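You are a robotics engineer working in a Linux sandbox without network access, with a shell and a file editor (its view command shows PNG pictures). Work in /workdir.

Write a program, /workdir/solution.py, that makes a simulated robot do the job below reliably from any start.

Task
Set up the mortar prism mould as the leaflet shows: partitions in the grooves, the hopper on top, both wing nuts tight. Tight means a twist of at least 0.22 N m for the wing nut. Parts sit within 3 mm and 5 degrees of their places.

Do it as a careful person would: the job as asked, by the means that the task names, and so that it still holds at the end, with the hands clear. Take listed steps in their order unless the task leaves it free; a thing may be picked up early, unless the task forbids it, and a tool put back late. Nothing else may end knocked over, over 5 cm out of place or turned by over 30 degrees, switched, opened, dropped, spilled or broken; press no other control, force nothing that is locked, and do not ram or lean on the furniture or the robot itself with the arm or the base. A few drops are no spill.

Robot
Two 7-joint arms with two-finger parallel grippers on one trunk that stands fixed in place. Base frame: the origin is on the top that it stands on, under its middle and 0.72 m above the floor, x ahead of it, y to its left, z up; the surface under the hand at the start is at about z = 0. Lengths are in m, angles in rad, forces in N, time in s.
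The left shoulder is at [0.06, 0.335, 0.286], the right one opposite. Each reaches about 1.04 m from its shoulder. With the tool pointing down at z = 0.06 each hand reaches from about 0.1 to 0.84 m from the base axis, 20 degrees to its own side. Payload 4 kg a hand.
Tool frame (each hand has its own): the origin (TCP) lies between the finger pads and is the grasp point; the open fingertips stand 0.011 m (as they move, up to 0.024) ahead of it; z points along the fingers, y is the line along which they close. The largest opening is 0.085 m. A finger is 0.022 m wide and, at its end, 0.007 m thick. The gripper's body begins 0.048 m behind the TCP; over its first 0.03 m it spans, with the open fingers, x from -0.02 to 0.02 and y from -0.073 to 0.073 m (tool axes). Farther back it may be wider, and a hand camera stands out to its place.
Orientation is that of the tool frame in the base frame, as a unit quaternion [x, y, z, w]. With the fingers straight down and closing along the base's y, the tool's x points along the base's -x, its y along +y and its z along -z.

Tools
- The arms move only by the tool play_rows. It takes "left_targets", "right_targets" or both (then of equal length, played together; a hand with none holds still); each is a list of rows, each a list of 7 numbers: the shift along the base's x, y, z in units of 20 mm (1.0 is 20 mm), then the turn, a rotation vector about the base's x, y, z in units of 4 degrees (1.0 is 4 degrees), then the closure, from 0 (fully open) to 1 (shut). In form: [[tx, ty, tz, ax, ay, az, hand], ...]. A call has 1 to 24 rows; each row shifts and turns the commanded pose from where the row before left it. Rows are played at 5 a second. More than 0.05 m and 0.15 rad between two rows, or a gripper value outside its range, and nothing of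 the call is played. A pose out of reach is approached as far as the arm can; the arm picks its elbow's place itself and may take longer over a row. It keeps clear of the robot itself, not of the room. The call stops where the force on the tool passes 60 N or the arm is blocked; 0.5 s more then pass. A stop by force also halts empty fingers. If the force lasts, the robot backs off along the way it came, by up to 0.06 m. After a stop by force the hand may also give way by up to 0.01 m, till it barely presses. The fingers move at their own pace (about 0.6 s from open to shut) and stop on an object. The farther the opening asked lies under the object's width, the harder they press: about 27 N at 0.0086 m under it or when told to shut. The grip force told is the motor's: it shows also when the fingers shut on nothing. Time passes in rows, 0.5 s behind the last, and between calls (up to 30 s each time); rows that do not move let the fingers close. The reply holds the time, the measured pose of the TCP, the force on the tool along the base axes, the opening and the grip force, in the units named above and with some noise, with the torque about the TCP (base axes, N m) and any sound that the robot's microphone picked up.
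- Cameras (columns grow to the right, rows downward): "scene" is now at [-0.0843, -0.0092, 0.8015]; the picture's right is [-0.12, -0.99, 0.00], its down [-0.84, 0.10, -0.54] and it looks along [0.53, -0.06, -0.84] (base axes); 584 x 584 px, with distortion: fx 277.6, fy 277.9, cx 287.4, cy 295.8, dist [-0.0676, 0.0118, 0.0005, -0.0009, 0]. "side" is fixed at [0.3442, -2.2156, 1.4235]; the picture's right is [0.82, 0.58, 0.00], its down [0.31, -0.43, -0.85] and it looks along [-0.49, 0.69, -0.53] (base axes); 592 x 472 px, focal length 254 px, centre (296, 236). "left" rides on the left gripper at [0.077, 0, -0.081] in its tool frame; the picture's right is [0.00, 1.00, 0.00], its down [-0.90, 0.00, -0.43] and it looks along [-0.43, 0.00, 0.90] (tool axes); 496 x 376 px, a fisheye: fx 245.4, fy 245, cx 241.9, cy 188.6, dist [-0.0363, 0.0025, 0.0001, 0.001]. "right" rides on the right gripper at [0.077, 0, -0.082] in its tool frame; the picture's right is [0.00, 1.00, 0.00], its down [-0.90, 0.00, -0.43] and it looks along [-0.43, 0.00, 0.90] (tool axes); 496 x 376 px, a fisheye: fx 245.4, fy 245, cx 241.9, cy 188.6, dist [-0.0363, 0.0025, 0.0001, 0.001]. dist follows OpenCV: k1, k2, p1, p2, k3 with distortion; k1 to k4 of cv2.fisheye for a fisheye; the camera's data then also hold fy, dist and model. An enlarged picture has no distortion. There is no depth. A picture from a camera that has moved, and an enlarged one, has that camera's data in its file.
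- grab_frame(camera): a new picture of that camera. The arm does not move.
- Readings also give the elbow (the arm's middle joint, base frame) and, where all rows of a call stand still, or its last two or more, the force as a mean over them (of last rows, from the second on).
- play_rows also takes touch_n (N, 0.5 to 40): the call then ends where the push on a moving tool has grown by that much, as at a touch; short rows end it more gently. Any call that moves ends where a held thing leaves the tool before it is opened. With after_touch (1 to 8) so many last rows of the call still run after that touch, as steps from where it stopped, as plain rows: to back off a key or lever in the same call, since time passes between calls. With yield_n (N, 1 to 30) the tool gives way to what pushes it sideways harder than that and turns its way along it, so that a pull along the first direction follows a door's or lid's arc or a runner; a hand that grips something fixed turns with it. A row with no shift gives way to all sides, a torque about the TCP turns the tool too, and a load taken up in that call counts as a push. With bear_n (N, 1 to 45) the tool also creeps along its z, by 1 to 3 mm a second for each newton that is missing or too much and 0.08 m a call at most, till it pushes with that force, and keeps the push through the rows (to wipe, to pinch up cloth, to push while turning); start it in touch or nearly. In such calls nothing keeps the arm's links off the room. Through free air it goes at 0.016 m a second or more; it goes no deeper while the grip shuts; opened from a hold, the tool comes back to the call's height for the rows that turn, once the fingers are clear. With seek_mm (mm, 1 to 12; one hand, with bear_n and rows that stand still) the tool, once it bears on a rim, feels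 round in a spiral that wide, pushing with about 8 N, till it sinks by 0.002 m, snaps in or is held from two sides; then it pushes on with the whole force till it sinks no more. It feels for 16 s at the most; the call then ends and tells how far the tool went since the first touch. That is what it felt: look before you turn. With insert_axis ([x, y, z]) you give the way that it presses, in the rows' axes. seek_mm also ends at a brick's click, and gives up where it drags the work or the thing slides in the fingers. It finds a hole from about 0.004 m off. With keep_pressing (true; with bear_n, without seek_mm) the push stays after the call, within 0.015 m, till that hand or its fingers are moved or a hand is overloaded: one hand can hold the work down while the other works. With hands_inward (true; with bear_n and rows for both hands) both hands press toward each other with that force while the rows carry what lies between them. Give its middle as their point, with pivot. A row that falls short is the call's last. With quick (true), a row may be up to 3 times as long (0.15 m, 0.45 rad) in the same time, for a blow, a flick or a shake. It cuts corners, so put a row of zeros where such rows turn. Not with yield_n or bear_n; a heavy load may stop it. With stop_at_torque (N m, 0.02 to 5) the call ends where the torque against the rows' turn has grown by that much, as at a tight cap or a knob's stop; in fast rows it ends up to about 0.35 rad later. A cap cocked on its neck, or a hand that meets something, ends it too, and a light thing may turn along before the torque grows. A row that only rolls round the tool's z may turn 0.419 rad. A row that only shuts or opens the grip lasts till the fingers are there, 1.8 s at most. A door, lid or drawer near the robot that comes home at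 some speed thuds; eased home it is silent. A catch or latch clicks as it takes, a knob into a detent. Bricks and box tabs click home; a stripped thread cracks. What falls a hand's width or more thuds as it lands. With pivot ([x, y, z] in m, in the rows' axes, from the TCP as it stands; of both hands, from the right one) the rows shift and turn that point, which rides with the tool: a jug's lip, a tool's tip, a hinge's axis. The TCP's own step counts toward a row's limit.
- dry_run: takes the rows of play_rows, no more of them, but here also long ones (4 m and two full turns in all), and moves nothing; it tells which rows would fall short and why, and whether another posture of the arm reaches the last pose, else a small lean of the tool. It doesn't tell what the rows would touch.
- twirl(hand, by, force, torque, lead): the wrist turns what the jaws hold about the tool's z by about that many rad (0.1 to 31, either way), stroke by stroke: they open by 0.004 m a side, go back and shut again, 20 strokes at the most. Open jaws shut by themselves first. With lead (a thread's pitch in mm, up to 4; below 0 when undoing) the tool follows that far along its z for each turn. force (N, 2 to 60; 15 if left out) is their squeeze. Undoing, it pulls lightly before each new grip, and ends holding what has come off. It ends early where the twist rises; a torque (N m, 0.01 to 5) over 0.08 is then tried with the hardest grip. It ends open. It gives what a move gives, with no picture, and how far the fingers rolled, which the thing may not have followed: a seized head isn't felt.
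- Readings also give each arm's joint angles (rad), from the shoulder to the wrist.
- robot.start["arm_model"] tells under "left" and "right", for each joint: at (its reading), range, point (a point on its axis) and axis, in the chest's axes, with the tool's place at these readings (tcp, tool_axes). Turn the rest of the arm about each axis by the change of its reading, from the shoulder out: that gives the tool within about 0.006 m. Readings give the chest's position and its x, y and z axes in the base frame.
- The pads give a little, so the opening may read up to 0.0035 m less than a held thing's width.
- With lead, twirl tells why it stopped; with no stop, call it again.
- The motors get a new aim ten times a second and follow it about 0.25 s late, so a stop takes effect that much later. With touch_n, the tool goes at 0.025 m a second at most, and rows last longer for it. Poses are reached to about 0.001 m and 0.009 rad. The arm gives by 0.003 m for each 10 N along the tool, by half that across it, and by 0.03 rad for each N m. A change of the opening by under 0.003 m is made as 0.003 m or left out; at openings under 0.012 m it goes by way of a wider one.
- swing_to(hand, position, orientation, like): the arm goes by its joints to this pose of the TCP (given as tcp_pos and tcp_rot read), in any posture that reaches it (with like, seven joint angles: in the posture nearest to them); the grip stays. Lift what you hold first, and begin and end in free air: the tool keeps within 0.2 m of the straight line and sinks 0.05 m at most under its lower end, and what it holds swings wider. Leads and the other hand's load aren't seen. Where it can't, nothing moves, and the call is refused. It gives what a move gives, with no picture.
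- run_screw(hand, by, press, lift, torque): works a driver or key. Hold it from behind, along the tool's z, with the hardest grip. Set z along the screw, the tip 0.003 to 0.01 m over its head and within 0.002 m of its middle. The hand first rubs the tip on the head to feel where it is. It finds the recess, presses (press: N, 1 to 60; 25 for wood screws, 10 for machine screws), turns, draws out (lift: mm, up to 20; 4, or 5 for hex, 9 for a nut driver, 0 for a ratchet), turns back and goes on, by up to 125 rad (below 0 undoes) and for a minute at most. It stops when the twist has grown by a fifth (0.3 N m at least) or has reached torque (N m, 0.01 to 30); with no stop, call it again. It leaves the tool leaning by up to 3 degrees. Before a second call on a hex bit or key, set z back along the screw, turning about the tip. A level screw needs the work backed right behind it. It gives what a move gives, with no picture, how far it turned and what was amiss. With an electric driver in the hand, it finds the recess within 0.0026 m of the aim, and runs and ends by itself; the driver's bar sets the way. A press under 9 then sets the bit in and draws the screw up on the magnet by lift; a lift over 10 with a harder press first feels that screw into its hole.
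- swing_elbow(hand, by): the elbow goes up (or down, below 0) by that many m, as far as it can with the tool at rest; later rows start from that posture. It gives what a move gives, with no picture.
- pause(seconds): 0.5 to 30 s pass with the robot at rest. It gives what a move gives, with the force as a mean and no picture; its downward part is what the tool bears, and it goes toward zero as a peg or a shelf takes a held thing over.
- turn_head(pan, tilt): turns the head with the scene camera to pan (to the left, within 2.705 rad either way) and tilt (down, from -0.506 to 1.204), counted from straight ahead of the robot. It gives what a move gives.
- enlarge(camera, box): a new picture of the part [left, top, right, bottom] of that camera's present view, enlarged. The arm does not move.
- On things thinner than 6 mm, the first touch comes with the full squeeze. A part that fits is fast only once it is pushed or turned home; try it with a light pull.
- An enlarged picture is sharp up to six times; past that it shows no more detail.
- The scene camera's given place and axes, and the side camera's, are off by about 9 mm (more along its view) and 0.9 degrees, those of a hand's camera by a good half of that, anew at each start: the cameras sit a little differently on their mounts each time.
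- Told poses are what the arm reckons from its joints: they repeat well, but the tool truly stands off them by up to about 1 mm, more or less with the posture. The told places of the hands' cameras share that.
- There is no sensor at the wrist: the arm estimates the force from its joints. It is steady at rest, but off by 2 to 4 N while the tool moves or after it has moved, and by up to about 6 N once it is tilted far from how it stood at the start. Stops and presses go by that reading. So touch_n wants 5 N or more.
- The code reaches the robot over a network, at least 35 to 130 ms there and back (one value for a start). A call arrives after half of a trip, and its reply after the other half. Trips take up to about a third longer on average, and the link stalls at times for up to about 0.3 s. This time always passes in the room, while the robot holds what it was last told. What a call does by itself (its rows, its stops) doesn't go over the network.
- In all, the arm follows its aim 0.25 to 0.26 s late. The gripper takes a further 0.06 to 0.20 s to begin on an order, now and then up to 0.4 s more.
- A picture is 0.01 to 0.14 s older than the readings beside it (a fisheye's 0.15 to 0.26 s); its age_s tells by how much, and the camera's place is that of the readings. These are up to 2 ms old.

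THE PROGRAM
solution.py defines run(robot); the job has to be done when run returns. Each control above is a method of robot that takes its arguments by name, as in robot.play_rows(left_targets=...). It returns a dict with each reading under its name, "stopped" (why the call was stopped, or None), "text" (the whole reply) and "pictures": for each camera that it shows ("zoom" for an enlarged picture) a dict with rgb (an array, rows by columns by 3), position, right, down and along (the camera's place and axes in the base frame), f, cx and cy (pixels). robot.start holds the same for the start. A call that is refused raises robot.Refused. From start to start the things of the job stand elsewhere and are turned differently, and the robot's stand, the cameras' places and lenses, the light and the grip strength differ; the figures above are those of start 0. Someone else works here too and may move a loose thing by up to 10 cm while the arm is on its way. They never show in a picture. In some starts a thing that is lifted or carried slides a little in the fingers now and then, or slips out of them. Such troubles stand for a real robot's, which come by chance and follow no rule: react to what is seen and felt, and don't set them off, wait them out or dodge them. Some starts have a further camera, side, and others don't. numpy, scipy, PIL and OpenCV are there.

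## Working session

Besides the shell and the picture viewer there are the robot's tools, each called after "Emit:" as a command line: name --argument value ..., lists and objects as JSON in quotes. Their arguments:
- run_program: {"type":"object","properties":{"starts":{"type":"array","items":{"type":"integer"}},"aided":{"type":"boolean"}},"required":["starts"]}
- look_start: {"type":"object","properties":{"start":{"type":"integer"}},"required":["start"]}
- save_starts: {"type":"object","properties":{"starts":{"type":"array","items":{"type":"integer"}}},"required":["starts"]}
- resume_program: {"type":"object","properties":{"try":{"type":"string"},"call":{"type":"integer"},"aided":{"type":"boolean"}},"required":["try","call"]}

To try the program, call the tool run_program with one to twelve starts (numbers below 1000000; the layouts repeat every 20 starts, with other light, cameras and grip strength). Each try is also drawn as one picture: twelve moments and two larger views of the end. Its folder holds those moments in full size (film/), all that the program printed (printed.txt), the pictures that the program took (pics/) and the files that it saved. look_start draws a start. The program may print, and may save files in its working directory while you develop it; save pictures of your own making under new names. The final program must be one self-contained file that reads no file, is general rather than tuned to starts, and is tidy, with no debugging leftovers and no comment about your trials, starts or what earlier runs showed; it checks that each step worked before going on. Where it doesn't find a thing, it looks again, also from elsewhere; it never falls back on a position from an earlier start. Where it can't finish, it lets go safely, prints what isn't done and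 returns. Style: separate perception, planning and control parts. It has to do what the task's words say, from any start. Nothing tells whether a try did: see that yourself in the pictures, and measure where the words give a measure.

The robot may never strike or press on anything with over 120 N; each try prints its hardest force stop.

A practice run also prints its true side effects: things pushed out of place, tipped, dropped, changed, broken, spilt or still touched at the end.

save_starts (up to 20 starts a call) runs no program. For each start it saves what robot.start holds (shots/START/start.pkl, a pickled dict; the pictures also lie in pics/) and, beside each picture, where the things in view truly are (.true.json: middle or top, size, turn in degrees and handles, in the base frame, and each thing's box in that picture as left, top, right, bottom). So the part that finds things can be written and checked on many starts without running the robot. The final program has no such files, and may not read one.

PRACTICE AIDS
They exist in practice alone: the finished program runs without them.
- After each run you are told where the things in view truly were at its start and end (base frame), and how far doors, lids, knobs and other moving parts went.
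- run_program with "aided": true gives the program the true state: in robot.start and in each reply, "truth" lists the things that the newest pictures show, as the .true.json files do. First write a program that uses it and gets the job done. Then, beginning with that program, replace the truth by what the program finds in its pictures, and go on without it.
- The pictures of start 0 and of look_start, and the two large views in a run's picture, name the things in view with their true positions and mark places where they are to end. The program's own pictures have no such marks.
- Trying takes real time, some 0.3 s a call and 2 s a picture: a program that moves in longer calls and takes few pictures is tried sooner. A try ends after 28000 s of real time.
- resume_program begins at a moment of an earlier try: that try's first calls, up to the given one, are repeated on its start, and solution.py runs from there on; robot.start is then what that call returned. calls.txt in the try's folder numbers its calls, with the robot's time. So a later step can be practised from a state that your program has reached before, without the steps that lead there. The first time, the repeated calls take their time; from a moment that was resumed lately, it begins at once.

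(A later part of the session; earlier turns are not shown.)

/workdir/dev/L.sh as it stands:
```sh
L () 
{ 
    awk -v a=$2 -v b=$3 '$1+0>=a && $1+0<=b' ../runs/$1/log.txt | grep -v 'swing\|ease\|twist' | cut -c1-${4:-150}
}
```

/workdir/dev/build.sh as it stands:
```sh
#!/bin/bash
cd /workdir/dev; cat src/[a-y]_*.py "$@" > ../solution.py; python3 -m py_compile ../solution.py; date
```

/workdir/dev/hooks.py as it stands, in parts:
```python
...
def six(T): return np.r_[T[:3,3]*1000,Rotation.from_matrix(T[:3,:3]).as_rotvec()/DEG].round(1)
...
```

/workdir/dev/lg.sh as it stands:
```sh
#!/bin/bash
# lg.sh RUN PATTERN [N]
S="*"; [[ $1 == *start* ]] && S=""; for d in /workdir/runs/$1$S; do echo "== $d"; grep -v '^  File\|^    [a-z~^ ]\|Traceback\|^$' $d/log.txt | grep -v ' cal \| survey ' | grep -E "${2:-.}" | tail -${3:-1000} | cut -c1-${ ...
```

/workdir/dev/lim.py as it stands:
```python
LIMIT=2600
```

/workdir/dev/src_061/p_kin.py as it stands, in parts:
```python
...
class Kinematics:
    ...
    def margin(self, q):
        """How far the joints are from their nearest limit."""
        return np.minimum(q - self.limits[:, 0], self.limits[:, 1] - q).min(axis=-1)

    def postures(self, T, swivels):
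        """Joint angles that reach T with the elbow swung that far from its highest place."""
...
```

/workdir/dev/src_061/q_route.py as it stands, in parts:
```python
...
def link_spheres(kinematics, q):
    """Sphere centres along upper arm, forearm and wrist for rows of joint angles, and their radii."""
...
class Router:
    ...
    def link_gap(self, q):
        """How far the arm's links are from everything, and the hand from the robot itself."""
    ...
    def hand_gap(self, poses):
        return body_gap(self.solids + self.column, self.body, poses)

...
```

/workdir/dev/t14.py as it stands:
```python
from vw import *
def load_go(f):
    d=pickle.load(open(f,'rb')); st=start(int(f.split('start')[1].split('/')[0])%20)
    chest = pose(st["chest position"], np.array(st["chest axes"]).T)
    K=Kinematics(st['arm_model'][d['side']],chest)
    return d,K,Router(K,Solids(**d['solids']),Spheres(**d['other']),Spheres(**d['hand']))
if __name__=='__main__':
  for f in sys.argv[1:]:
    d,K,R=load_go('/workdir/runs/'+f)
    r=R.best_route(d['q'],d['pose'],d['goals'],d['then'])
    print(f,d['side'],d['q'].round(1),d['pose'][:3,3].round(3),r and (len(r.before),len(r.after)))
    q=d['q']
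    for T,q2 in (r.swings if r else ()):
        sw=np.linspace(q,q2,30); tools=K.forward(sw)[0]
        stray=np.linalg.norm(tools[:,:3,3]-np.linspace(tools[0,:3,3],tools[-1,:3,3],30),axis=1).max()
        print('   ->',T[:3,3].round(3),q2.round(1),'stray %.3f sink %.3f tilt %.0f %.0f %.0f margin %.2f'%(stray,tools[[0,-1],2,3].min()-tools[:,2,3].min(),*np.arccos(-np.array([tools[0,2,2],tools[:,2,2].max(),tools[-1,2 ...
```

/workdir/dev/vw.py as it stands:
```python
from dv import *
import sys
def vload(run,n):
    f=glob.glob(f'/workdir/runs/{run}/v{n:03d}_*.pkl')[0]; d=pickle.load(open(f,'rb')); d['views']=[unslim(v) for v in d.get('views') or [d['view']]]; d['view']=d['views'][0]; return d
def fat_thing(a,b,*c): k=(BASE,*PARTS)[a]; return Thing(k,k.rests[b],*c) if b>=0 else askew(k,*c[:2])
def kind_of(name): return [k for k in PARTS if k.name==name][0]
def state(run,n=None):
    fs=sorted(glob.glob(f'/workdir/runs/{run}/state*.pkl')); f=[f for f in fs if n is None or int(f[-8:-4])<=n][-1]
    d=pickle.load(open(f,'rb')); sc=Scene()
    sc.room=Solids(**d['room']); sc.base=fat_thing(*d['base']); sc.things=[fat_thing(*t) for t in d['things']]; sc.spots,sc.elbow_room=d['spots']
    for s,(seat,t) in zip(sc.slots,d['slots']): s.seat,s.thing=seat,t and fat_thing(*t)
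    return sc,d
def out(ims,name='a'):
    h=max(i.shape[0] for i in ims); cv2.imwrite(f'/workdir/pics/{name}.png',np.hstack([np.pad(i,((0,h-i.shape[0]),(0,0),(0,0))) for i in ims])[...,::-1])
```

```bash
cd /workdir/dev; export OMP_NUM_THREADS=1; ./build.sh hooks.py layouts.py inject.py lim.py; cat layouts.py | head -20; python3 -c "
import ast;ast.parse(open('/workdir/solution.py').read())"; timeout 500 python3 t7.py 14 2>&1 | tail -15
```

```text
HOPPERS= {0: [0.473, -0.386], 1: [0.356, -0.428], 2: [0.352, -0.32], 3: [0.427, -0.37], 4: [0.319, -0.387], 5: [0.398, -0.375], 6: [0.264, -0.324], 7: [0.372, -0.408], 8: [0.38, -0.373], 9: [0.249, -0.144], 10: [0.284, -0.379], 11: [0.258, -0.172], 12: [0.308, -0.31], 13: [0.426, -0.358], 14: [0.318, -0.323], 15: [0.305, -0.388], 16: [0.277, -0.342], 17: [0.35, -0.35], 18: [0.274, -0.172], 19: [0.377, -0.183]}
def layout(robot):
    c=[x['centre'][:2] for x in robot.start['truth'] if 'hopper' in x['name']][0]
    return min(HOPPERS,key=lambda s:np.hypot(*np.subtract(HOPPERS[s],c)))
14 5s eL p-35|eL p-25 c5.6|pL|pL|pL r-20 c4.5|pR p12 r-16 c5.5|hR p-12|sR|sL|st(0.43,-0.23)wR|wR|st(0.52,0.34)wL|wL
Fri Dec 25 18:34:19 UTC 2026
```

Emit:
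run_program --starts '[140,151,144,154,158,149,143,146,147,141,150,156]' --aided true

```text
start 140: the program ran to its end; ended at 1915 s after 932 calls; force stops 0; side effects: none; picture: runs/062_start140/film.png
truly, at the start (base frame, m): partition plate middle [0.338, 0.318, 0.025], turned 0.0 degrees; partition plate middle [0.421, 0.373, 0.02], turned -10.0 degrees; partition plate middle [0.338, 0.23, 0.025], turned 0.0 degrees; partition plate middle [0.338, 0.186, 0.025], turned 0.0 degrees; grooved end plate middle [0.404, 0.274, 0.026], turned 91.0 degrees; grooved end plate middle [0.338, 0.098, 0.025], turned -90.0 degrees; filling hopper middle [0.473, -0.386, 0.014], turned -14.0 degrees; clamp sleeve middle [0.455, -0.232, 0.013], turned 68.0 degrees; clamp sleeve middle [0.456, -0.111, 0.013], turned 67.0 degrees; wing nut middle [0.477, -0.035, 0.009], turned 162.0 degrees; wing nut middle [0.502, -0.119, 0.009], turned 96.0 degrees; leaflet middle [0.64, -0.04, 0.133], turned -87.0 degrees
truly, at the end (base frame, m): partition plate middle [0.259, -0.092, 0.032], turned -90.0 degrees; partition plate middle [0.411, -0.094, 0.032], turned -91.0 degrees; partition plate middle [0.309, -0.092, 0.032], turned -90.0 degrees; partition plate middle [0.359, -0.092, 0.032], turned -90.0 degrees; grooved end plate middle [0.334, -0.179, 0.032], turned -91.0 degrees; grooved end plate middle [0.334, -0.005, 0.032], turned 91.0 degrees; filling hopper middle [0.333, -0.091, 0.066], turned 90.0 degrees; clamp sleeve middle [0.332, -0.221, 0.071], turned 25.0 degrees; clamp sleeve middle [0.333, 0.037, 0.071], turned 97.0 degrees; wing nut middle [0.333, -0.22, 0.097], turned -91.0 degrees; wing nut middle [0.333, 0.036, 0.096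], turned -11.0 degrees; steel roller middle [0.295, -0.555, 0.021], turned -90.0 degrees; steel roller middle [0.295, -0.617, 0.021], turned -90.0 degrees; steel roller middle [0.451, -0.555, 0.021], turned -90.0 degrees; steel roller middle [0.451, -0.617, 0.021], turned -90.0 degrees; steel roller middle [0.295, -0.679, 0.021], turned -90.0 degrees
Setback: the partition does not sit right.
The mould is set up and both wing nuts are tight.

start 151: the program ran to its end; ended at 2293 s after 1092 calls; force stops 0; side effects: none; picture: runs/062_start151/film.png
truly, at the start (base frame, m): partition plate middle [0.301, 0.565, 0.02], turned -180.0 degrees; partition plate middle [0.351, 0.623, 0.02], turned 12.0 degrees; partition plate middle [0.483, 0.447, 0.02], turned -120.0 degrees; partition plate middle [0.338, 0.386, 0.025], turned 0.0 degrees; grooved end plate middle [0.242, 0.43, 0.026], turned -90.0 degrees; grooved end plate middle [0.338, 0.298, 0.025], turned -90.0 degrees; filling hopper middle [0.258, -0.172, 0.014], turned -14.0 degrees; clamp sleeve middle [0.477, 0.19, 0.013], turned 85.0 degrees; clamp sleeve middle [0.188, 0.203, 0.013], turned 81.0 degrees; wing nut middle [0.473, 0.074, 0.009], turned -176.0 degrees; wing nut middle [0.462, 0.139, 0.009], turned -33.0 degrees; leaflet middle [0.643, 0.093, 0.133], turned -89.0 degrees
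truly, at the end (base frame, m): partition plate middle [0.309, 0.108, 0.032], turned 90.0 degrees; partition plate middle [0.408, 0.11, 0.032], turned -90.0 degrees; partition plate middle [0.359, 0.108, 0.032], turned 90.0 degrees; partition plate middle [0.258, 0.108, 0.032], turned -90.0 degrees; grooved end plate middle [0.333, 0.195, 0.032], turned 91.0 degrees; grooved end plate middle [0.334, 0.021, 0.032], turned -90.0 degrees; filling hopper middle [0.334, 0.108, 0.066], turned -90.0 degrees; clamp sleeve middle [0.334, 0.236, 0.071], turned 84.0 degrees; clamp sleeve middle [0.334, -0.02, 0.071], turned 50.0 degrees; wing nut middle [0.333, 0.236, 0.097], turned -136.0 degrees; wing nut middle [0.333, -0.02, 0.096], turned -121.0 degrees; steel roller middle [0.295, -0.355, 0.021], turned -90.0 degrees; steel roller middle [0.295, -0.417, 0.021], turned -90.0 degrees; steel roller middle [0.451, -0.355, 0.021], turned -90.0 degrees; steel roller middle [0.451, -0.417, 0.021], turned -90.0 degrees; steel roller middle [0.295, -0.479, 0.021], turned -90.0 degrees
Setback: the end plate slipped out of the jaws.
Setback: the jaws do not close on the end plate as planned.
Setback: no part for this step can be found and taken.
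Setback: the partition does not go in.
The mould is set up and both wing nuts are tight.

start 144: the program ran to its end; ended at 1373 s after 847 calls; force stops 0; side effects: none; picture: runs/062_start144/film.png
truly, at the start (base frame, m): partition plate middle [0.354, 0.401, 0.02], turned -30.0 degrees; partition plate middle [0.337, 0.308, 0.025], turned 11.0 degrees; partition plate middle [0.49, 0.143, 0.02], turned -68.0 degrees; partition plate middle [0.338, 0.186, 0.025], turned 0.0 degrees; grooved end plate middle [0.338, 0.142, 0.025], turned -90.0 degrees; grooved end plate middle [0.338, 0.098, 0.025], turned -90.0 degrees; filling hopper middle [0.319, -0.387, 0.014], turned 16.0 degrees; clamp sleeve middle [0.506, -0.231, 0.013], turned -78.0 degrees; clamp sleeve middle [0.452, -0.077, 0.013], turned 144.0 degrees; wing nut middle [0.459, 0.002, 0.009], turned -42.0 degrees; wing nut middle [0.447, -0.146, 0.009], turned 93.0 degrees; leaflet middle [0.647, -0.042, 0.133], turned -90.0 degrees
truly, at the end (base frame, m): partition plate middle [0.408, -0.092, 0.032], turned -90.0 degrees; partition plate middle [0.259, -0.092, 0.032], turned 90.0 degrees; partition plate middle [0.359, -0.091, 0.032], turned -90.0 degrees; partition plate middle [0.309, -0.091, 0.032], turned -90.0 degrees; grooved end plate middle [0.334, -0.005, 0.032], turned 90.0 degrees; grooved end plate middle [0.334, -0.179, 0.032], turned -90.0 degrees; filling hopper middle [0.334, -0.092, 0.066], turned 90.0 degrees; clamp sleeve middle [0.334, -0.22, 0.071], turned -77.0 degrees; clamp sleeve middle [0.334, 0.037, 0.072], turned 78.0 degrees; wing nut middle [0.333, 0.036, 0.097], turned 31.0 degrees; wing nut middle [0.333, -0.22, 0.096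], turned 120.0 degrees; steel roller middle [0.295, -0.555, 0.021], turned -90.0 degrees; steel roller middle [0.295, -0.617, 0.021], turned -90.0 degrees; steel roller middle [0.451, -0.555, 0.021], turned -90.0 degrees; steel roller middle [0.451, -0.617, 0.021], turned -90.0 degrees; steel roller middle [0.295, -0.679, 0.021], turned -90.0 degrees
Setback: the sleeve is not where it was seen.
The mould is set up and both wing nuts are tight.

start 154: the program ran to its end; ended at 1339 s after 836 calls; force stops 0; side effects: none; picture: runs/062_start154/film.png
truly, at the start (base frame, m): partition plate middle [0.17, 0.35, 0.02], turned 81.0 degrees; partition plate middle [0.441, 0.496, 0.02], turned 13.0 degrees; partition plate middle [0.338, 0.33, 0.025], turned 0.0 degrees; partition plate middle [0.337, 0.285, 0.025], turned 0.0 degrees; grooved end plate middle [0.338, 0.242, 0.025], turned -90.0 degrees; grooved end plate middle [0.338, 0.198, 0.025], turned -90.0 degrees; filling hopper middle [0.318, -0.323, 0.014], turned 170.0 degrees; clamp sleeve middle [0.564, 0.381, 0.013], turned 4.0 degrees; clamp sleeve middle [0.488, -0.012, 0.013], turned -177.0 degrees; wing nut middle [0.502, 0.288, 0.009], turned 166.0 degrees; wing nut middle [0.465, 0.087, 0.009], turned -165.0 degrees; leaflet middle [0.642, 0.05, 0.133], turned -90.0 degrees
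truly, at the end (base frame, m): partition plate middle [0.409, 0.008, 0.032], turned 90.0 degrees; partition plate middle [0.359, 0.007, 0.032], turned -90.0 degrees; partition plate middle [0.259, 0.007, 0.032], turned -90.0 degrees; partition plate middle [0.309, 0.007, 0.032], turned -90.0 degrees; grooved end plate middle [0.334, 0.095, 0.032], turned 90.0 degrees; grooved end plate middle [0.334, -0.079, 0.032], turned -90.0 degrees; filling hopper middle [0.333, 0.008, 0.066], turned -90.0 degrees; clamp sleeve middle [0.334, 0.136, 0.071], turned -26.0 degrees; clamp sleeve middle [0.334, -0.12, 0.071], turned -177.0 degrees; wing nut middle [0.333, 0.136, 0.097], turned -137.0 degrees; wing nut middle [0.333, -0.12, 0.096], turned -113.0 degrees; steel roller middle [0.295, -0.455, 0.021], turned -90.0 degrees; steel roller middle [0.295, -0.517, 0.021], turned -90.0 degrees; steel roller middle [0.451, -0.455, 0.021], turned -90.0 degrees; steel roller middle [0.451, -0.517, 0.021], turned -90.0 degrees; steel roller middle [0.295, -0.579, 0.021], turned -90.0 degrees
Setback: the jaws do not close on the partition as planned.
Setback: no part for this step can be found and taken.
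The mould is set up and both wing nuts are tight.

start 158: the program ran to its end; ended at 1886 s after 1190 calls; force stops 0; side effects: none; picture: runs/062_start158/film.png
truly, at the start (base frame, m): partition plate middle [0.337, 0.567, 0.005], turned 1.0 degrees; partition plate middle [0.333, 0.496, 0.025], turned -2.0 degrees; partition plate middle [0.341, 0.407, 0.025], turned -1.0 degrees; partition plate middle [0.152, 0.495, 0.02], turned 165.0 degrees; grooved end plate middle [0.338, 0.342, 0.025], turned -90.0 degrees; grooved end plate middle [0.338, 0.298, 0.025], turned -90.0 degrees; filling hopper middle [0.274, -0.172, 0.014], turned 5.0 degrees; clamp sleeve middle [0.435, -0.05, 0.013], turned -130.0 degrees; clamp sleeve middle [0.492, 0.179, 0.013], turned -175.0 degrees; wing nut middle [0.479, 0.267, 0.009], turned 145.0 degrees; wing nut middle [0.501, 0.051, 0.009], turned -32.0 degrees; leaflet middle [0.647, 0.158, 0.133], turned -90.0 degrees
truly, at the end (base frame, m): partition plate middle [0.34, 0.604, 0.005], turned -1.0 degrees; partition plate middle [0.308, 0.108, 0.032], turned -90.0 degrees; partition plate middle [0.258, 0.107, 0.032], turned -90.0 degrees; partition plate middle [0.358, 0.108, 0.032], turned 90.0 degrees; grooved end plate middle [0.333, 0.195, 0.032], turned 90.0 degrees; grooved end plate middle [0.332, 0.021, 0.032], turned -90.0 degrees; filling hopper middle [0.274, -0.172, 0.014], turned 5.0 degrees; clamp sleeve middle [0.435, -0.05, 0.013], turned -130.0 degrees; clamp sleeve middle [0.492, 0.179, 0.013], turned -175.0 degrees; wing nut middle [0.479, 0.267, 0.009], turned 145.0 degrees; wing nut middle [0.501, 0.051, 0.009], turned -32.0 degrees; steel roller middle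 [0.295, -0.355, 0.021], turned -90.0 degrees; steel roller middle [0.451, -0.355, 0.021], turned -90.0 degrees; steel roller middle [0.295, -0.417, 0.021], turned -90.0 degrees; steel roller middle [0.451, -0.417, 0.021], turned -90.0 degrees; steel roller middle [0.295, -0.479, 0.021], turned -90.0 degrees
Setback: the jaws do not close on the partition as planned.
Setback: the jaws do not close on the partition as planned.
Setback: the partition is not where it was seen.
Setback: no part for this step can be found and taken.
Setback: no part for this step can be found and taken.
Setback: no part for this step can be found and taken.
Setback: no part for this step can be found and taken.
Setback: no part for this step can be found and taken.
Setback: the partition is not where it was seen.
Setback: no part for this step can be found and taken.
Setback: no part for this step can be found and taken.
Setback: no part for this step can be found and taken.
Setback: no part for this step can be found and taken.
Not done: partition not in place, hopper not in place, sleeve not in place, sleeve not in place, wing nut not in place, wing nut not in place.

start 149: the program ran to its end; ended at 1931 s after 1223 calls; force stops 0; side effects: none; picture: runs/062_start149/film.png
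truly, at the start (base frame, m): partition plate middle [0.356, 0.265, 0.02], turned -3.0 degrees; partition plate middle [0.481, 0.451, 0.023], turned -171.0 degrees; partition plate middle [0.372, 0.569, 0.008], turned 38.0 degrees; partition plate middle [0.338, 0.386, 0.025], turned 0.0 degrees; grooved end plate middle [0.338, 0.342, 0.025], turned -90.0 degrees; grooved end plate middle [0.338, 0.298, 0.025], turned -90.0 degrees; filling hopper middle [0.249, -0.144, 0.014], turned 4.0 degrees; clamp sleeve middle [0.5, 0.268, 0.013], turned 171.0 degrees; clamp sleeve middle [0.467, 0.204, 0.013], turned 18.0 degrees; wing nut middle [0.477, -0.17, 0.009], turned 171.0 degrees; wing nut middle [0.474, 0.071, 0.009], turned 175.0 degrees; leaflet middle [0.632, 0.168, 0.133], turned -91.0 degrees
truly, at the end (base frame, m): partition plate middle [0.307, 0.108, 0.032], turned -90.0 degrees; partition plate middle [0.357, 0.109, 0.032], turned 90.0 degrees; partition plate middle [0.407, 0.109, 0.032], turned 90.0 degrees; partition plate middle [0.257, 0.108, 0.032], turned -90.0 degrees; grooved end plate middle [0.333, 0.021, 0.032], turned -90.0 degrees; grooved end plate middle [0.333, 0.195, 0.032], turned 91.0 degrees; filling hopper middle [0.334, 0.108, 0.066], turned 90.0 degrees; clamp sleeve middle [0.334, -0.02, 0.071], turned 60.0 degrees; clamp sleeve middle [0.334, 0.236, 0.071], turned 16.0 degrees; wing nut middle [0.333, -0.02, 0.096], turned -22.0 degrees; wing nut middle [0.333, 0.236, 0.097], turned -76.0 degrees; steel roller middle [0.295, -0.355, 0.021], turned -90.0 degrees; steel roller middle [0.295, -0.417, 0.021], turned -90.0 degrees; steel roller middle [0.451, -0.355, 0.021], turned -90.0 degrees; steel roller middle [0.451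, -0.417, 0.021], turned -90.0 degrees; steel roller middle [0.295, -0.479, 0.021], turned -90.0 degrees
Setback: the jaws do not close on the partition as planned.
Setback: the jaws do not close on the partition as planned.
Setback: the plate does not show in the hand that offers it.
Setback: the hopper slipped out of the jaws.
Setback: the hopper slipped out of the jaws.
The mould is set up and both wing nuts are tight.

start 143: the program ran to its end; ended at 1323 s after 790 calls; force stops 0; side effects: none; picture: runs/062_start143/film.png
truly, at the start (base frame, m): partition plate middle [0.267, 0.381, 0.02], turned -149.0 degrees; partition plate middle [0.288, 0.274, 0.025], turned 0.0 degrees; partition plate middle [0.442, 0.3, 0.02], turned 101.0 degrees; partition plate middle [0.288, 0.186, 0.025], turned 0.0 degrees; grooved end plate middle [0.242, 0.065, 0.02], turned -93.0 degrees; grooved end plate middle [0.288, 0.098, 0.025], turned -90.0 degrees; filling hopper middle [0.427, -0.37, 0.014], turned 179.0 degrees; clamp sleeve middle [0.461, -0.089, 0.013], turned -61.0 degrees; clamp sleeve middle [0.443, 0.146, 0.013], turned -80.0 degrees; wing nut middle [0.429, 0.016, 0.009], turned -10.0 degrees; wing nut middle [0.398, -0.177, 0.009], turned 79.0 degrees; leaflet middle [0.597, -0.042, 0.133], turned -90.0 degrees
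truly, at the end (base frame, m): partition plate middle [0.359, -0.093, 0.032], turned -90.0 degrees; partition plate middle [0.259, -0.091, 0.032], turned -90.0 degrees; partition plate middle [0.308, -0.093, 0.032], turned 90.0 degrees; partition plate middle [0.209, -0.092, 0.032], turned -90.0 degrees; grooved end plate middle [0.284, -0.005, 0.032], turned 90.0 degrees; grooved end plate middle [0.284, -0.179, 0.032], turned -90.0 degrees; filling hopper middle [0.283, -0.091, 0.066], turned -90.0 degrees; clamp sleeve middle [0.282, -0.22, 0.071], turned 99.0 degrees; clamp sleeve middle [0.282, 0.036, 0.071], turned -109.0 degrees; wing nut middle [0.283, -0.22, 0.097], turned 179.0 degrees; wing nut middle [0.283, 0.036, 0.096], turned 42.0 degrees; steel roller middle [0.245, -0.555, 0.021], turned -90.0 degrees; steel roller middle [0.245, -0.617, 0.021], turned -90.0 degrees; steel roller middle [0.401, -0.555, 0.021], turned -90.0 degrees; steel roller middle [0.401, -0.617, 0.021], turned -90.0 degrees; steel roller middle [0.245, -0.679, 0.021], turned -90.0 degrees
The mould is set up and both wing nuts are tight.

start 146: the program ran to its end; ended at 1122 s after 710 calls; force stops 0; side effects: none; picture: runs/062_start146/film.png
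truly, at the start (base frame, m): partition plate middle [0.288, 0.368, 0.025], turned 0.0 degrees; partition plate middle [0.264, 0.444, 0.02], turned 158.0 degrees; partition plate middle [0.457, 0.356, 0.02], turned -111.0 degrees; partition plate middle [0.289, 0.214, 0.025], turned 3.0 degrees; grooved end plate middle [0.33, 0.115, 0.02], turned 90.0 degrees; grooved end plate middle [0.346, 0.147, 0.025], turned 89.0 degrees; filling hopper middle [0.264, -0.324, 0.014], turned 1.0 degrees; clamp sleeve middle [0.417, 0.001, 0.013], turned 7.0 degrees; clamp sleeve middle [0.438, -0.167, 0.013], turned 134.0 degrees; wing nut middle [0.449, 0.067, 0.009], turned -60.0 degrees; wing nut middle [0.328, -0.206, 0.009], turned 168.0 degrees; leaflet middle [0.601, 0.019, 0.133], turned -89.0 degrees
truly, at the end (base frame, m): partition plate middle [0.258, -0.042, 0.032], turned -90.0 degrees; partition plate middle [0.359, -0.041, 0.032], turned 90.0 degrees; partition plate middle [0.309, -0.042, 0.032], turned 90.0 degrees; partition plate middle [0.209, -0.043, 0.032], turned -90.0 degrees; grooved end plate middle [0.284, 0.045, 0.032], turned 91.0 degrees; grooved end plate middle [0.284, -0.129, 0.032], turned -90.0 degrees; filling hopper middle [0.283, -0.042, 0.066], turned 90.0 degrees; clamp sleeve middle [0.284, 0.086, 0.071], turned 7.0 degrees; clamp sleeve middle [0.283, -0.17, 0.071], turned 133.0 degrees; wing nut middle [0.283, 0.086, 0.096], turned -114.0 degrees; wing nut middle [0.283, -0.17, 0.097], turned -45.0 degrees; steel roller middle [0.245, -0.505, 0.021], turned -90.0 degrees; steel roller middle [0.245, -0.567, 0.021], turned -90.0 degrees; steel roller middle [0.401, -0.505, 0.021], turned -90.0 degrees; steel roller middle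 [0.401, -0.567, 0.021], turned -90.0 degrees; steel roller middle [0.245, -0.629, 0.021], turned -90.0 degrees
The mould is set up and both wing nuts are tight.

start 147: the program ran to its end; ended at 1959 s after 1295 calls; force stops 0; side effects: none; picture: runs/062_start147/film.png
truly, at the start (base frame, m): partition plate middle [0.461, 0.363, 0.02], turned -26.0 degrees; partition plate middle [0.508, 0.176, 0.02], turned -102.0 degrees; partition plate middle [0.34, 0.252, 0.025], turned -4.0 degrees; partition plate middle [0.29, 0.167, 0.025], turned -177.0 degrees; grooved end plate middle [0.338, 0.142, 0.025], turned -90.0 degrees; grooved end plate middle [0.338, 0.098, 0.025], turned -90.0 degrees; filling hopper middle [0.372, -0.408, 0.014], turned -10.0 degrees; clamp sleeve middle [0.444, 0.005, 0.013], turned -44.0 degrees; clamp sleeve middle [0.446, -0.079, 0.013], turned 174.0 degrees; wing nut middle [0.519, -0.047, 0.009], turned -90.0 degrees; wing nut middle [0.502, -0.15, 0.009], turned -14.0 degrees; leaflet middle [0.649, -0.055, 0.133], turned -89.0 degrees; steel roller middle [0.451, -0.555, 0.021], turned -90.0 degrees
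truly, at the end (base frame, m): partition plate middle [0.359, -0.093, 0.032], turned -90.0 degrees; partition plate middle [0.409, -0.092, 0.032], turned -90.0 degrees; partition plate middle [0.258, -0.093, 0.032], turned -90.0 degrees; partition plate middle [0.308, -0.093, 0.032], turned 90.0 degrees; grooved end plate middle [0.334, -0.005, 0.032], turned 90.0 degrees; grooved end plate middle [0.334, -0.179, 0.032], turned -90.0 degrees; filling hopper middle [0.332, -0.091, 0.066], turned 90.0 degrees; clamp sleeve middle [0.332, 0.036, 0.071], turned -81.0 degrees; clamp sleeve middle [0.333, -0.22, 0.072], turned 72.0 degrees; wing nut middle [0.333, 0.036, 0.096], turned -12.0 degrees; wing nut middle [0.333, -0.22, 0.098], turned -90.0 degrees; steel roller middle [0.295, -0.555, 0.021], turned -90.0 degrees; steel roller middle [0.295, -0.617, 0.021], turned -90.0 degrees; steel roller middle [0.451, -0.555, 0.021], turned -90.0 degrees; steel roller middle [0.451, -0.617, 0.021], turned -90.0 degrees; steel roller middle [0.295, -0.679, 0.021], turned -90.0 degrees
Setback: the jaws do not get round the hopper.
Setback: the wing nut slipped out of the jaws.
Setback: the wing nut slipped out of the jaws.
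Setback: the wing nut slipped out of the jaws.
Setback: the right arm finds no clear way.
Setback: the right arm finds no clear way.
Setback: the right arm finds no clear way.
The mould is set up and both wing nuts are tight.

start 141: the program ran to its end; ended at 2606 s after 1028 calls; force stops 0; side effects: none; picture: runs/062_start141/film.png
truly, at the start (base frame, m): partition plate middle [0.288, 0.318, 0.025], turned 0.0 degrees; partition plate middle [0.221, 0.254, 0.025], turned -14.0 degrees; partition plate middle [0.223, 0.391, 0.02], turned -163.0 degrees; partition plate middle [0.419, 0.209, 0.023], turned -16.0 degrees; grooved end plate middle [0.288, 0.142, 0.025], turned -90.0 degrees; grooved end plate middle [0.288, 0.098, 0.025], turned -90.0 degrees; filling hopper middle [0.356, -0.428, 0.014], turned 176.0 degrees; clamp sleeve middle [0.41, 0.149, 0.013], turned 68.0 degrees; clamp sleeve middle [0.456, 0.129, 0.013], turned -154.0 degrees; wing nut middle [0.432, 0.003, 0.009], turned 96.0 degrees; wing nut middle [0.439, -0.069, 0.009], turned -108.0 degrees; leaflet middle [0.597, -0.042, 0.133], turned -90.0 degrees
truly, at the end (base frame, m): partition plate middle [0.259, -0.092, 0.032], turned -90.0 degrees; partition plate middle [0.308, -0.093, 0.032], turned 90.0 degrees; partition plate middle [0.358, -0.093, 0.032], turned 90.0 degrees; partition plate middle [0.208, -0.093, 0.032], turned -90.0 degrees; grooved end plate middle [0.284, -0.005, 0.032], turned 90.0 degrees; grooved end plate middle [0.284, -0.179, 0.032], turned -90.0 degrees; filling hopper middle [0.284, -0.092, 0.066], turned -90.0 degrees; clamp sleeve middle [0.284, -0.22, 0.071], turned 47.0 degrees; clamp sleeve middle [0.283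, 0.035, 0.071], turned 164.0 degrees; wing nut middle [0.283, 0.036, 0.097], turned 86.0 degrees; wing nut middle [0.283, -0.22, 0.097], turned 114.0 degrees; steel roller middle [0.245, -0.555, 0.021], turned -90.0 degrees; steel roller middle [0.245, -0.617, 0.021], turned -90.0 degrees; steel roller middle [0.401, -0.555, 0.021], turned -90.0 degrees; steel roller middle [0.401, -0.617, 0.021], turned -90.0 degrees; steel roller middle [0.245, -0.679, 0.021], turned -90.0 degrees
Setback: the end plate slipped out of the jaws.
Setback: the sleeve is not where it was seen.
Setback: the left arm finds no clear way.
Setback: the left arm finds no clear way.
Setback: the left arm finds no clear way.
Setback: the left arm finds no clear way.
Setback: the left arm finds no clear way.
Setback: the left arm finds no clear way.
Setback: the left arm finds no clear way.
Setback: the left arm finds no clear way.

start 150: the program ran to its end; ended at 1448 s after 931 calls; force stops 0; side effects: none; picture: runs/062_start150/film.png
truly, at the start (base frame, m): partition plate middle [0.338, 0.318, 0.025], turned 0.0 degrees; partition plate middle [0.245, 0.41, 0.02], turned -3.0 degrees; partition plate middle [0.338, 0.23, 0.025], turned 0.0 degrees; partition plate middle [0.484, 0.261, 0.02], turned 91.0 degrees; grooved end plate middle [0.338, 0.142, 0.025], turned -90.0 degrees; grooved end plate middle [0.338, 0.098, 0.025], turned -90.0 degrees; filling hopper middle [0.284, -0.379, 0.014], turned 1.0 degrees; clamp sleeve middle [0.497, 0.111, 0.013], turned 21.0 degrees; clamp sleeve middle [0.467, 0.026, 0.013], turned -151.0 degrees; wing nut middle [0.499, -0.115, 0.009], turned 153.0 degrees; wing nut middle [0.415, -0.268, 0.009], turned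 14.0 degrees; leaflet middle [0.65, -0.015, 0.133], turned -90.0 degrees
truly, at the end (base frame, m): partition plate middle [0.259, -0.092, 0.032], turned -90.0 degrees; partition plate middle [0.409, -0.091, 0.032], turned -90.0 degrees; partition plate middle [0.309, -0.092, 0.032], turned -90.0 degrees; partition plate middle [0.359, -0.092, 0.032], turned 90.0 degrees; grooved end plate middle [0.334, -0.005, 0.032], turned 91.0 degrees; grooved end plate middle [0.334, -0.179, 0.032], turned -91.0 degrees; filling hopper middle [0.334, -0.091, 0.066], turned 90.0 degrees; clamp sleeve middle [0.334, -0.22, 0.071], turned 6.0 degrees; clamp sleeve middle [0.334, 0.035, 0.071], turned -171.0 degrees; wing nut middle [0.333, -0.22, 0.096], turned 172.0 degrees; wing nut middle [0.333, 0.036, 0.097], turned 97.0 degrees; steel roller middle [0.295, -0.555, 0.021], turned -90.0 degrees; steel roller middle [0.295, -0.617, 0.021], turned -90.0 degrees; steel roller middle [0.451, -0.555, 0.021], turned -90.0 degrees; steel roller middle [0.451, -0.617, 0.021], turned -90.0 degrees; steel roller middle [0.295, -0.679, 0.021], turned -90.0 degrees
Setback: the right arm finds no clear way.
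Setback: the partition does not sit right.
Setback: the jaws do not close on the sleeve as planned.
The mould is set up and both wing nuts are tight.

start 156: the program ran to its end; ended at 1262 s after 858 calls; force stops 0; side effects: none; picture: runs/062_start156/film.png
truly, at the start (base frame, m): partition plate middle [0.448, 0.221, 0.02], turned 86.0 degrees; partition plate middle [0.338, 0.274, 0.025], turned 0.0 degrees; partition plate middle [0.338, 0.23, 0.025], turned 0.0 degrees; partition plate middle [0.338, 0.186, 0.025], turned 0.0 degrees; grooved end plate middle [0.297, 0.396, 0.02], turned -67.0 degrees; grooved end plate middle [0.338, 0.098, 0.025], turned -90.0 degrees; filling hopper middle [0.277, -0.342, 0.014], turned -4.0 degrees; clamp sleeve middle [0.508, 0.132, 0.013], turned -16.0 degrees; clamp sleeve middle [0.464, -0.066, 0.013], turned -103.0 degrees; wing nut middle [0.516, 0.028, 0.009], turned 78.0 degrees; wing nut middle [0.455, -0.13, 0.009], turned 67.0 degrees; leaflet middle [0.647, -0.042, 0.133], turned -90.0 degrees
truly, at the end (base frame, m): partition plate middle [0.409, -0.092, 0.032], turned 90.0 degrees; partition plate middle [0.259, -0.093, 0.032], turned -90.0 degrees; partition plate middle [0.309, -0.092, 0.032], turned -90.0 degrees; partition plate middle [0.359, -0.091, 0.032], turned -90.0 degrees; grooved end plate middle [0.334, -0.005, 0.032], turned 90.0 degrees; grooved end plate middle [0.334, -0.179, 0.032], turned -90.0 degrees; filling hopper middle [0.334, -0.091, 0.066], turned 90.0 degrees; clamp sleeve middle [0.333, 0.035, 0.071], turned -16.0 degrees; clamp sleeve middle [0.334, -0.22, 0.071], turned -104.0 degrees; wing nut middle [0.333, 0.036, 0.097], turned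 -136.0 degrees; wing nut middle [0.333, -0.22, 0.096], turned -171.0 degrees; steel roller middle [0.295, -0.555, 0.021], turned -90.0 degrees; steel roller middle [0.295, -0.617, 0.021], turned -90.0 degrees; steel roller middle [0.451, -0.555, 0.021], turned -90.0 degrees; steel roller middle [0.451, -0.617, 0.021], turned -90.0 degrees; steel roller middle [0.295, -0.679, 0.021], turned -90.0 degrees
Setback: the wing nut is not where it was seen.
The mould is set up and both wing nuts are tight.
```

```bash
cd /workdir/dev; ./lg.sh 062_start158 'PLAN|SETB|TRUE| see |grasp|!|----' 70 150 | tail -62; grep " survey " ../runs/062_start158/log.txt | cut -c1-220 | tail -9
```

```text
 323 p68 465s ----
 331 p70 484s  see partition flat (0.3400 0.5862 0.0074) -0 s0.82 was [ 1.4  0.1  1.4  0.5  0.9 -0.3]
 347 p72 517s  see partition flat (0.3382 0.5865 0.0061) -0 s0.87 was [-1.7  0.3 -1.3 -0.5 -2.  -0. ]
 347 p72 517s PLAN left edges pitch0 roll7 bite4 open46 c11.4
 355 p72 529s SETBACK Lost('the jaws do not close on the partition as planned')
 423 p88 637s   TRUE partition plate [0.34, 0.604, 0.005] -1.0 90 ('flat', array([ 1., -0.,  3.]))
 423 p88 637s ----
 432 p90 665s  see partition upright (0.3416 0.4071 0.0240) -1 s0.82 was [ 0.2 -0.  -0.2  0.5  0.2  0.1]
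 432 p90 665s PLAN left slot pitch0 roll-1 bite20 open26 c1.2
 437 p90 676s   grasp w=0.0099 39.7
 459 p96 705s ----
 469 p98 722s  see partition upright (0.3333 0.4968 0.0239) -2 s0.87 was [-1.   0.4 -1.   1.8  0.2  0.2]
 469 p98 722s PLAN left slot pitch0 roll-1 bite20 open26 c1.4
 474 p98 732s   grasp w=0.0099 39.4
 496 p104 762s ----
 507 p106 783s  see None was partition upright (0.3447 0.5752 0.0394) -1 s0.51
 507 p106 783s SETBACK Lost('the partition is not where it was seen')
 563 p122 891s   TRUE partition plate [0.34, 0.604, 0.005] -1.0 90 ('askew', array([-0.,  0.,  0.]))
 563 p122 891s ----
 574 p124 919s  see partition upright (0.1528 0.4959 0.0194) -16 s0.85 was [-0.7 -1.9 -1.   1.  -0.1  0.2]
 574 p124 919s PLAN left slot pitch35 roll1 bite20 open26 c2.7
 579 p124 927s   grasp w=0.0099 40.2
 602 p130 960s ----
 611 p132 976s  see partition flat (0.3411 0.6037 0.0062) -1 s0.90 was [ 1.4 -0.6  0.8  1.2  0.9  0.8]
 611 p132 976s SETBACK Lost('no part for this step can be found and taken')
 665 p148 1047s   TRUE partition plate [0.34, 0.604, 0.005] -1.0 90 ('flat', array([0., 0., 1.]))
 665 p148 1047s ----
 672 p150 1065s  see partition flat (0.3412 0.6038 0.0059) -1 s0.90 was [ 0.7 -0.3  0.3 -1.   0.7  0.6]
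 672 p150 1065s SETBACK Lost('no part for this step can be found and taken')
 731 p166 1145s   TRUE partition plate [0.34, 0.604, 0.005] -1.0 90 ('askew', array([-1.,  1.,  2.]))
 731 p166 1145s ----
 739 p168 1170s  see partition flat (0.3412 0.6047 0.0057) -1 s0.77 was [ 1.9 -0.4 -1.4  1.2  2.4  0.8]
 739 p168 1170s SETBACK Lost('no part for this step can be found and taken')
 795 p184 1256s   TRUE partition plate [0.34, 0.604, 0.005] -1.0 90 ('flat', array([1., 1., 0.]))
 795 p184 1256s ----
 803 p186 1277s  see partition flat (0.3409 0.6039 0.0057) -1 s0.89 was [-0.5 -0.6  0.6 -4.8  0.7  0.5]
 803 p186 1277s SETBACK Lost('no part for this step can be found and taken')
 857 p202 1348s   TRUE partition plate [0.34, 0.604, 0.005] -1.0 90 ('flat', array([0., 0., 1.]))
 857 p202 1348s ----
 864 p204 1366s  see partition flat (0.3408 0.6038 0.0059) -1 s0.88 was [ 0.6 -0.3  0.  -2.9  0.6  0.5]
 864 p204 1366s SETBACK Lost('no part for this step can be found and taken')
 923 p220 1445s   TRUE partition plate [0.34, 0.604, 0.005] -1.0 90 ('askew', array([-0.,  1.,  1.]))
 923 p220 1445s ----
 928 p221 1473s  see partition upright (0.3415 0.5882 0.0221) -1 s0.50 was [ -3.1  12.2 -18.9   1.6  -0.1  -0.4]
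 939 p223 1494s  see None was partition upright (0.3415 0.5882 0.0221) -1 s0.50
 939 p223 1494s SETBACK Lost('the partition is not where it was seen')
 996 p239 1587s   TRUE partition plate [0.34, 0.604, 0.005] -1.0 90 ('askew', array([ 3., -1.,  2.]))
 996 p239 1587s ----
1004 p241 1607s  see partition flat (0.3412 0.6040 0.0058) -1 s0.90 was [-1.6  0.5 -0.9  2.6  1.1 -0.7]
1004 p241 1607s SETBACK Lost('no part for this step can be found and taken')
1054 p257 1664s   TRUE partition plate [0.34, 0.604, 0.005] -1.0 90 ('flat', array([0., 0., 0.]))
1054 p257 1664s ----
1061 p259 1683s  see partition flat (0.3412 0.6038 0.0059) -1 s0.90 was [ 0.9 -0.4  0.6 -0.8  1.5  0.8]
1061 p259 1683s SETBACK Lost('no part for this step can be found and taken')
1116 p275 1748s   TRUE partition plate [0.34, 0.604, 0.005] -1.0 90 ('flat', array([ 0.,  0., -0.]))
1116 p275 1748s ----
1124 p277 1774s  see partition flat (0.3409 0.6040 0.0057) -1 s0.91 was [ 0.9 -0.4  1.1  1.3  1.2  0.5]
1124 p277 1774s SETBACK Lost('no part for this step can be found and taken')
1179 p293 1855s   TRUE partition plate [0.34, 0.604, 0.005] -1.0 90 ('askew', array([ 3., -0.,  2.]))
1179 p293 1855s ----
1187 p295 1878s  see partition flat (0.3411 0.6040 0.0056) -1 s0.88 was [-1.9  0.3 -1.8  0.9  1.3 -0.3]
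1187 p295 1878s SETBACK Lost('no part for this step can be found and taken')
 665 p148 1047s survey partition flat (0.3405 0.6042 0.0056) -2 s0.94; hopper upright (0.2723 -0.1722 -0.0006) 6 s0.88; sleeve upright (0.4922 0.1795 0.0130) 0 s0.87; sleeve upright (0.4352 -0.0486 0.0128) -0 s0.81; wing
 731 p166 1145s survey partition askew (0.3393 0.6052 0.0071) -2 s0.77; hopper upright (0.2730 -0.1719 0.0000) 6 s0.86; sleeve upright (0.4351 -0.0493 0.0126) -0 s0.85; sleeve upright (0.4918 0.1796 0.0134) -0 s0.85; win
 795 p184 1256s survey partition flat (0.3414 0.6046 0.0051) -1 s0.81; hopper upright (0.2720 -0.1719 -0.0001) 5 s0.86; sleeve upright (0.4355 -0.0491 0.0127) -0 s0.84; sleeve upright (0.4922 0.1797 0.0132) 0 s0.84; wing
 857 p202 1348s survey partition flat (0.3402 0.6041 0.0059) -2 s0.91; hopper upright (0.2725 -0.1721 -0.0004) 6 s0.89; sleeve upright (0.4922 0.1793 0.0130) 0 s0.87; sleeve upright (0.4350 -0.0490 0.0128) -0 s0.83; wing
 923 p220 1445s survey partition askew (0.3399 0.6047 0.0056) -2 s0.84; partition upright (0.3443 0.5752 0.0405) -1 s0.48; hopper upright (0.2723 -0.1719 -0.0006) 5 s0.86; sleeve upright (0.4919 0.1797 0.0134) -0 s0.86; 
 996 p239 1587s survey partition askew (0.3428 0.6035 0.0067) -0 s0.77; hopper upright (0.2722 -0.1719 -0.0011) 5 s0.90; sleeve upright (0.4353 -0.0491 0.0127) -0 s0.85; sleeve upright (0.4922 0.1796 0.0133) -0 s0.84; wi
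1054 p257 1664s survey partition flat (0.3404 0.6042 0.0053) -2 s0.88; hopper upright (0.2725 -0.1721 -0.0004) 5 s0.87; sleeve upright (0.4924 0.1792 0.0130) 0 s0.86; sleeve upright (0.4352 -0.0490 0.0128) -0 s0.84; wing
1116 p275 1748s survey partition flat (0.3401 0.6044 0.0046) -1 s0.86; hopper upright (0.2723 -0.1720 -0.0005) 5 s0.88; sleeve upright (0.4923 0.1789 0.0129) 0 s0.85; sleeve upright (0.4350 -0.0495 0.0126) -0 s0.85; wing
1179 p293 1855s survey partition askew (0.3429 0.6037 0.0074) -1 s0.81; hopper upright (0.2718 -0.1719 -0.0007) 5 s0.89; sleeve upright (0.4353 -0.0491 0.0127) -0 s0.84; sleeve upright (0.4923 0.1796 0.0132) 0 s0.79; win
```

```bash
cd /workdir/dev; ./lg.sh 062_start141 'PLAN|SETB|TRUE|narrow|refused|!' 60 150 | tail -52; ls ../runs/062_*/go*.pkl
```

```text
 980 p143 2108s    narrow or way out True
 981 p143 2110s    narrow or way out True
 982 p143 2111s    narrow or way out True
 983 p143 2113s    narrow or way out True
 984 p143 2115s    narrow or way out True
 985 p143 2117s    narrow or way out True
 986 p143 2118s    narrow or way out True
 987 p143 2120s    narrow or way out True
 988 p143 2122s    narrow or way out True
 989 p143 2123s    narrow or way out True
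 990 p143 2125s    narrow or way out True
 991 p143 2127s    narrow or way out True
 991 p143 2127s SETBACK Blocked('the left arm finds no clear way')
 992 p143 2144s    narrow or way out True
 993 p143 2162s    narrow or way out True
 994 p143 2180s    narrow or way out True
 995 p143 2198s    narrow or way out True
 996 p143 2216s    narrow or way out True
 997 p143 2234s    narrow or way out True
 998 p143 2255s    narrow or way out True
 999 p143 2276s    narrow or way out True
1000 p143 2294s    narrow or way out True
1001 p143 2313s    narrow or way out True
1002 p143 2331s    narrow or way out True
1003 p143 2349s    narrow or way out True
1003 p143 2349s SETBACK Blocked('the left arm finds no clear way')
1005 p143 2352s    narrow or way out True
1006 p143 2354s    narrow or way out True
1007 p143 2355s    narrow or way out True
1008 p143 2357s    narrow or way out True
1009 p143 2359s    narrow or way out True
1010 p143 2360s    narrow or way out True
1011 p143 2362s    narrow or way out True
1012 p143 2364s    narrow or way out True
1013 p143 2366s    narrow or way out True
1014 p143 2367s    narrow or way out True
1015 p143 2369s    narrow or way out True
1016 p143 2371s    narrow or way out True
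1016 p143 2371s SETBACK Blocked('the left arm finds no clear way')
1017 p143 2390s    narrow or way out True
1018 p143 2410s    narrow or way out True
1019 p143 2430s    narrow or way out True
1020 p143 2450s    narrow or way out True
1021 p143 2470s    narrow or way out True
1022 p143 2489s    narrow or way out True
1023 p143 2509s    narrow or way out True
1024 p143 2528s    narrow or way out True
1025 p143 2547s    narrow or way out True
1026 p143 2567s    narrow or way out True
1027 p143 2586s    narrow or way out True
1028 p143 2606s    narrow or way out True
1028 p143 2606s SETBACK Blocked('the left arm finds no clear way')
../runs/062_start141/go0941.pkl
../runs/062_start141/go0953.pkl
../runs/062_start141/go0966.pkl
../runs/062_start141/go0978.pkl
../runs/062_start141/go0991.pkl
../runs/062_start141/go1003.pkl
../runs/062_start141/go1016.pkl
../runs/062_start141/go1028.pkl
../runs/062_start147/go0577.pkl
../runs/062_start147/go0695.pkl
../runs/062_start147/go0836.pkl
../runs/062_start147/go0873.pkl
../runs/062_start147/go0910.pkl
../runs/062_start150/go0248.pkl
```

```bash
cd /workdir/dev; export OMP_NUM_THREADS=1; source L.sh; awk '$1+0>=905 && $1+0<=934' ../runs/062_start141/log.txt | grep -v twist | cut -c1-150 | tail -22; python3 - <<'E'
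from t14 import *
for f in ('062_start141/go0941.pkl','062_start141/go0953.pkl','062_start141/go1028.pkl','062_start147/go0836.pkl','062_start147/go0873.pkl','062_start147/go0910.pkl','062_start150/go0248.pkl'):
    d,K,R=load_go('/workdir/runs/'+f); q=d['q']
    print(f,d['side'],q.round(2),six(d['pose']),'\n  goals',len(d['goals']),six(d['goals'][0]),len(d['then']))
    c,r,_=link_spheres(K,q[None]); print('  elbow',c[0,6].round(3),'link gap',R.link_gap(q[None]),'hand gap',R.hand_gap([d['pose']]),'margin',K.margin(q[None]))
    print('  goal postures',[len(R.postures(g,d['then'])) for g in d['goals'][:8]], R.hand_gap(d['goals'][:8]).round(3))
E
```

```text
 905 p140 1514s stroke 4 1 [282.0703  34.9398 111.4052] 180 0.0168 [10.9 11.3 -1. ] [0.0, -0.48, 0.03]
 921 p140 1530s stroke 5 1 [282.0703  34.9398 111.4052] 15 0.0275 [ 1.8 -8.2  2.4] [-0.06, 0.39, 0.07]
 926 p141 1535s   mould [ 0.7  0.2 -0.1 -0.  -0.  -0.2] 
 926 p141 1535s   misfit wing nut [-0.9793  0.0788 -6.3954] 0.2
 926 p141 1535s   seated? wing nut 0.93 157
 927 p142 1535s      truth [([0.283, 0.036, 0.097], 86.0, 0), ([0.283, -0.22, 0.097], 114.0, 0)] 
 928 p143 1535s      truth [([0.284, -0.22, 0.071], 47.0, 0), ([0.283, 0.035, 0.071], 164.0, 0)] 
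 930 p143 1538s    narrow or way out True
 931 p143 1540s    narrow or way out True
 932 p143 1542s    narrow or way out True
 933 p143 1543s    narrow or way out True
 934 p143 1545s    narrow or way out True
062_start141/go0941.pkl left [ 1.86  1.07  1.67  2.07 -1.08  1.39 -0.26] [ 275.2    30.3   119.   -175.28  -39.91   -1.8 ] 
  goals 1 [282.25  35.08 177.41 130.82 123.64   0.  ] 3
  elbow [-0.035 -0.029  0.484] link gap [-0.0975] hand gap [0.0076] margin [0.4577]
  goal postures [6] [0.05]
062_start141/go0953.pkl left [ 1.86  1.07  1.67  2.07 -1.08  1.39 -0.26] [ 275.2    30.3   119.   -175.28  -39.91   -1.8 ] 
  goals 30 [283.   307.08 280.   180.     0.     0.  ] 0
  elbow [-0.035 -0.029  0.484] link gap [-0.0975] hand gap [0.0076] margin [0.4577]
  goal postures [13, 13, 13, 13, 13, 16, 16, 16] [0.05 0.05 0.05 0.05 0.05 0.05 0.05 0.05]
062_start141/go1028.pkl left [ 1.86  1.07  1.67  2.07 -1.08  1.39 -0.26] [ 275.2    30.3   119.   -175.28  -39.91   -1.8 ] 
  goals 30 [283.   307.08 280.   180.     0.     0.  ] 0
  elbow [-0.035 -0.029  0.484] link gap [-0.0975] hand gap [0.0076] margin [0.4577]
  goal postures [13, 13, 13, 13, 13, 16, 16, 16] [0.05 0.05 0.05 0.05 0.05 0.05 0.05 0.05]
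062_start147/go0836.pkl right [ 2.44 -0.8   1.42  2.2   0.85  1.25  0.08] [ 330.9  -218.2   177.2   131.27  123.16   -0.18] 
  goals 1 [ 331.77 -218.74  177.41  131.17  123.27    0.  ] 3
  elbow [ 0.294 -0.515  0.583] link gap [0.05] hand gap [0.0481] margin [0.3317]
  goal postures [12] [0.049]
062_start147/go0873.pkl right [ 2.44 -0.8   1.42  2.2   0.85  1.25  0.08] [ 331.9  -219.7   176.8   131.09  123.18   -0.54] 
  goals 1 [ 331.77 -218.74  177.41  131.17  123.27    0.  ] 3
  elbow [ 0.294 -0.515  0.583] link gap [0.05] hand gap [0.0482] margin [0.3347]
  goal postures [12] [0.049]
062_start147/go0910.pkl right [ 2.43 -0.8   1.42  2.2   0.85  1.24  0.09] [ 331.1  -218.6   176.4  -130.66 -123.47   -0.18] 
  goals 1 [ 331.77 -218.74  177.41  131.17  123.27    0.  ] 3
  elbow [ 0.293 -0.517  0.582] link gap [0.05] hand gap [0.0475] margin [0.3297]
  goal postures [12] [0.049]
062_start150/go0248.pkl right [-0.17  0.05  0.38  1.9  -0.02  1.19  0.56] [ 333.8  -491.    280.3   179.77    0.54    0.  ] 
  goals 1 [243.18 378.88 108.97   5.28 176.    34.36] 1
  elbow [ 0.083 -0.34   0.706] link gap [0.05] hand gap [0.05] margin [0.6317]
  goal postures [0] [0.029]
```

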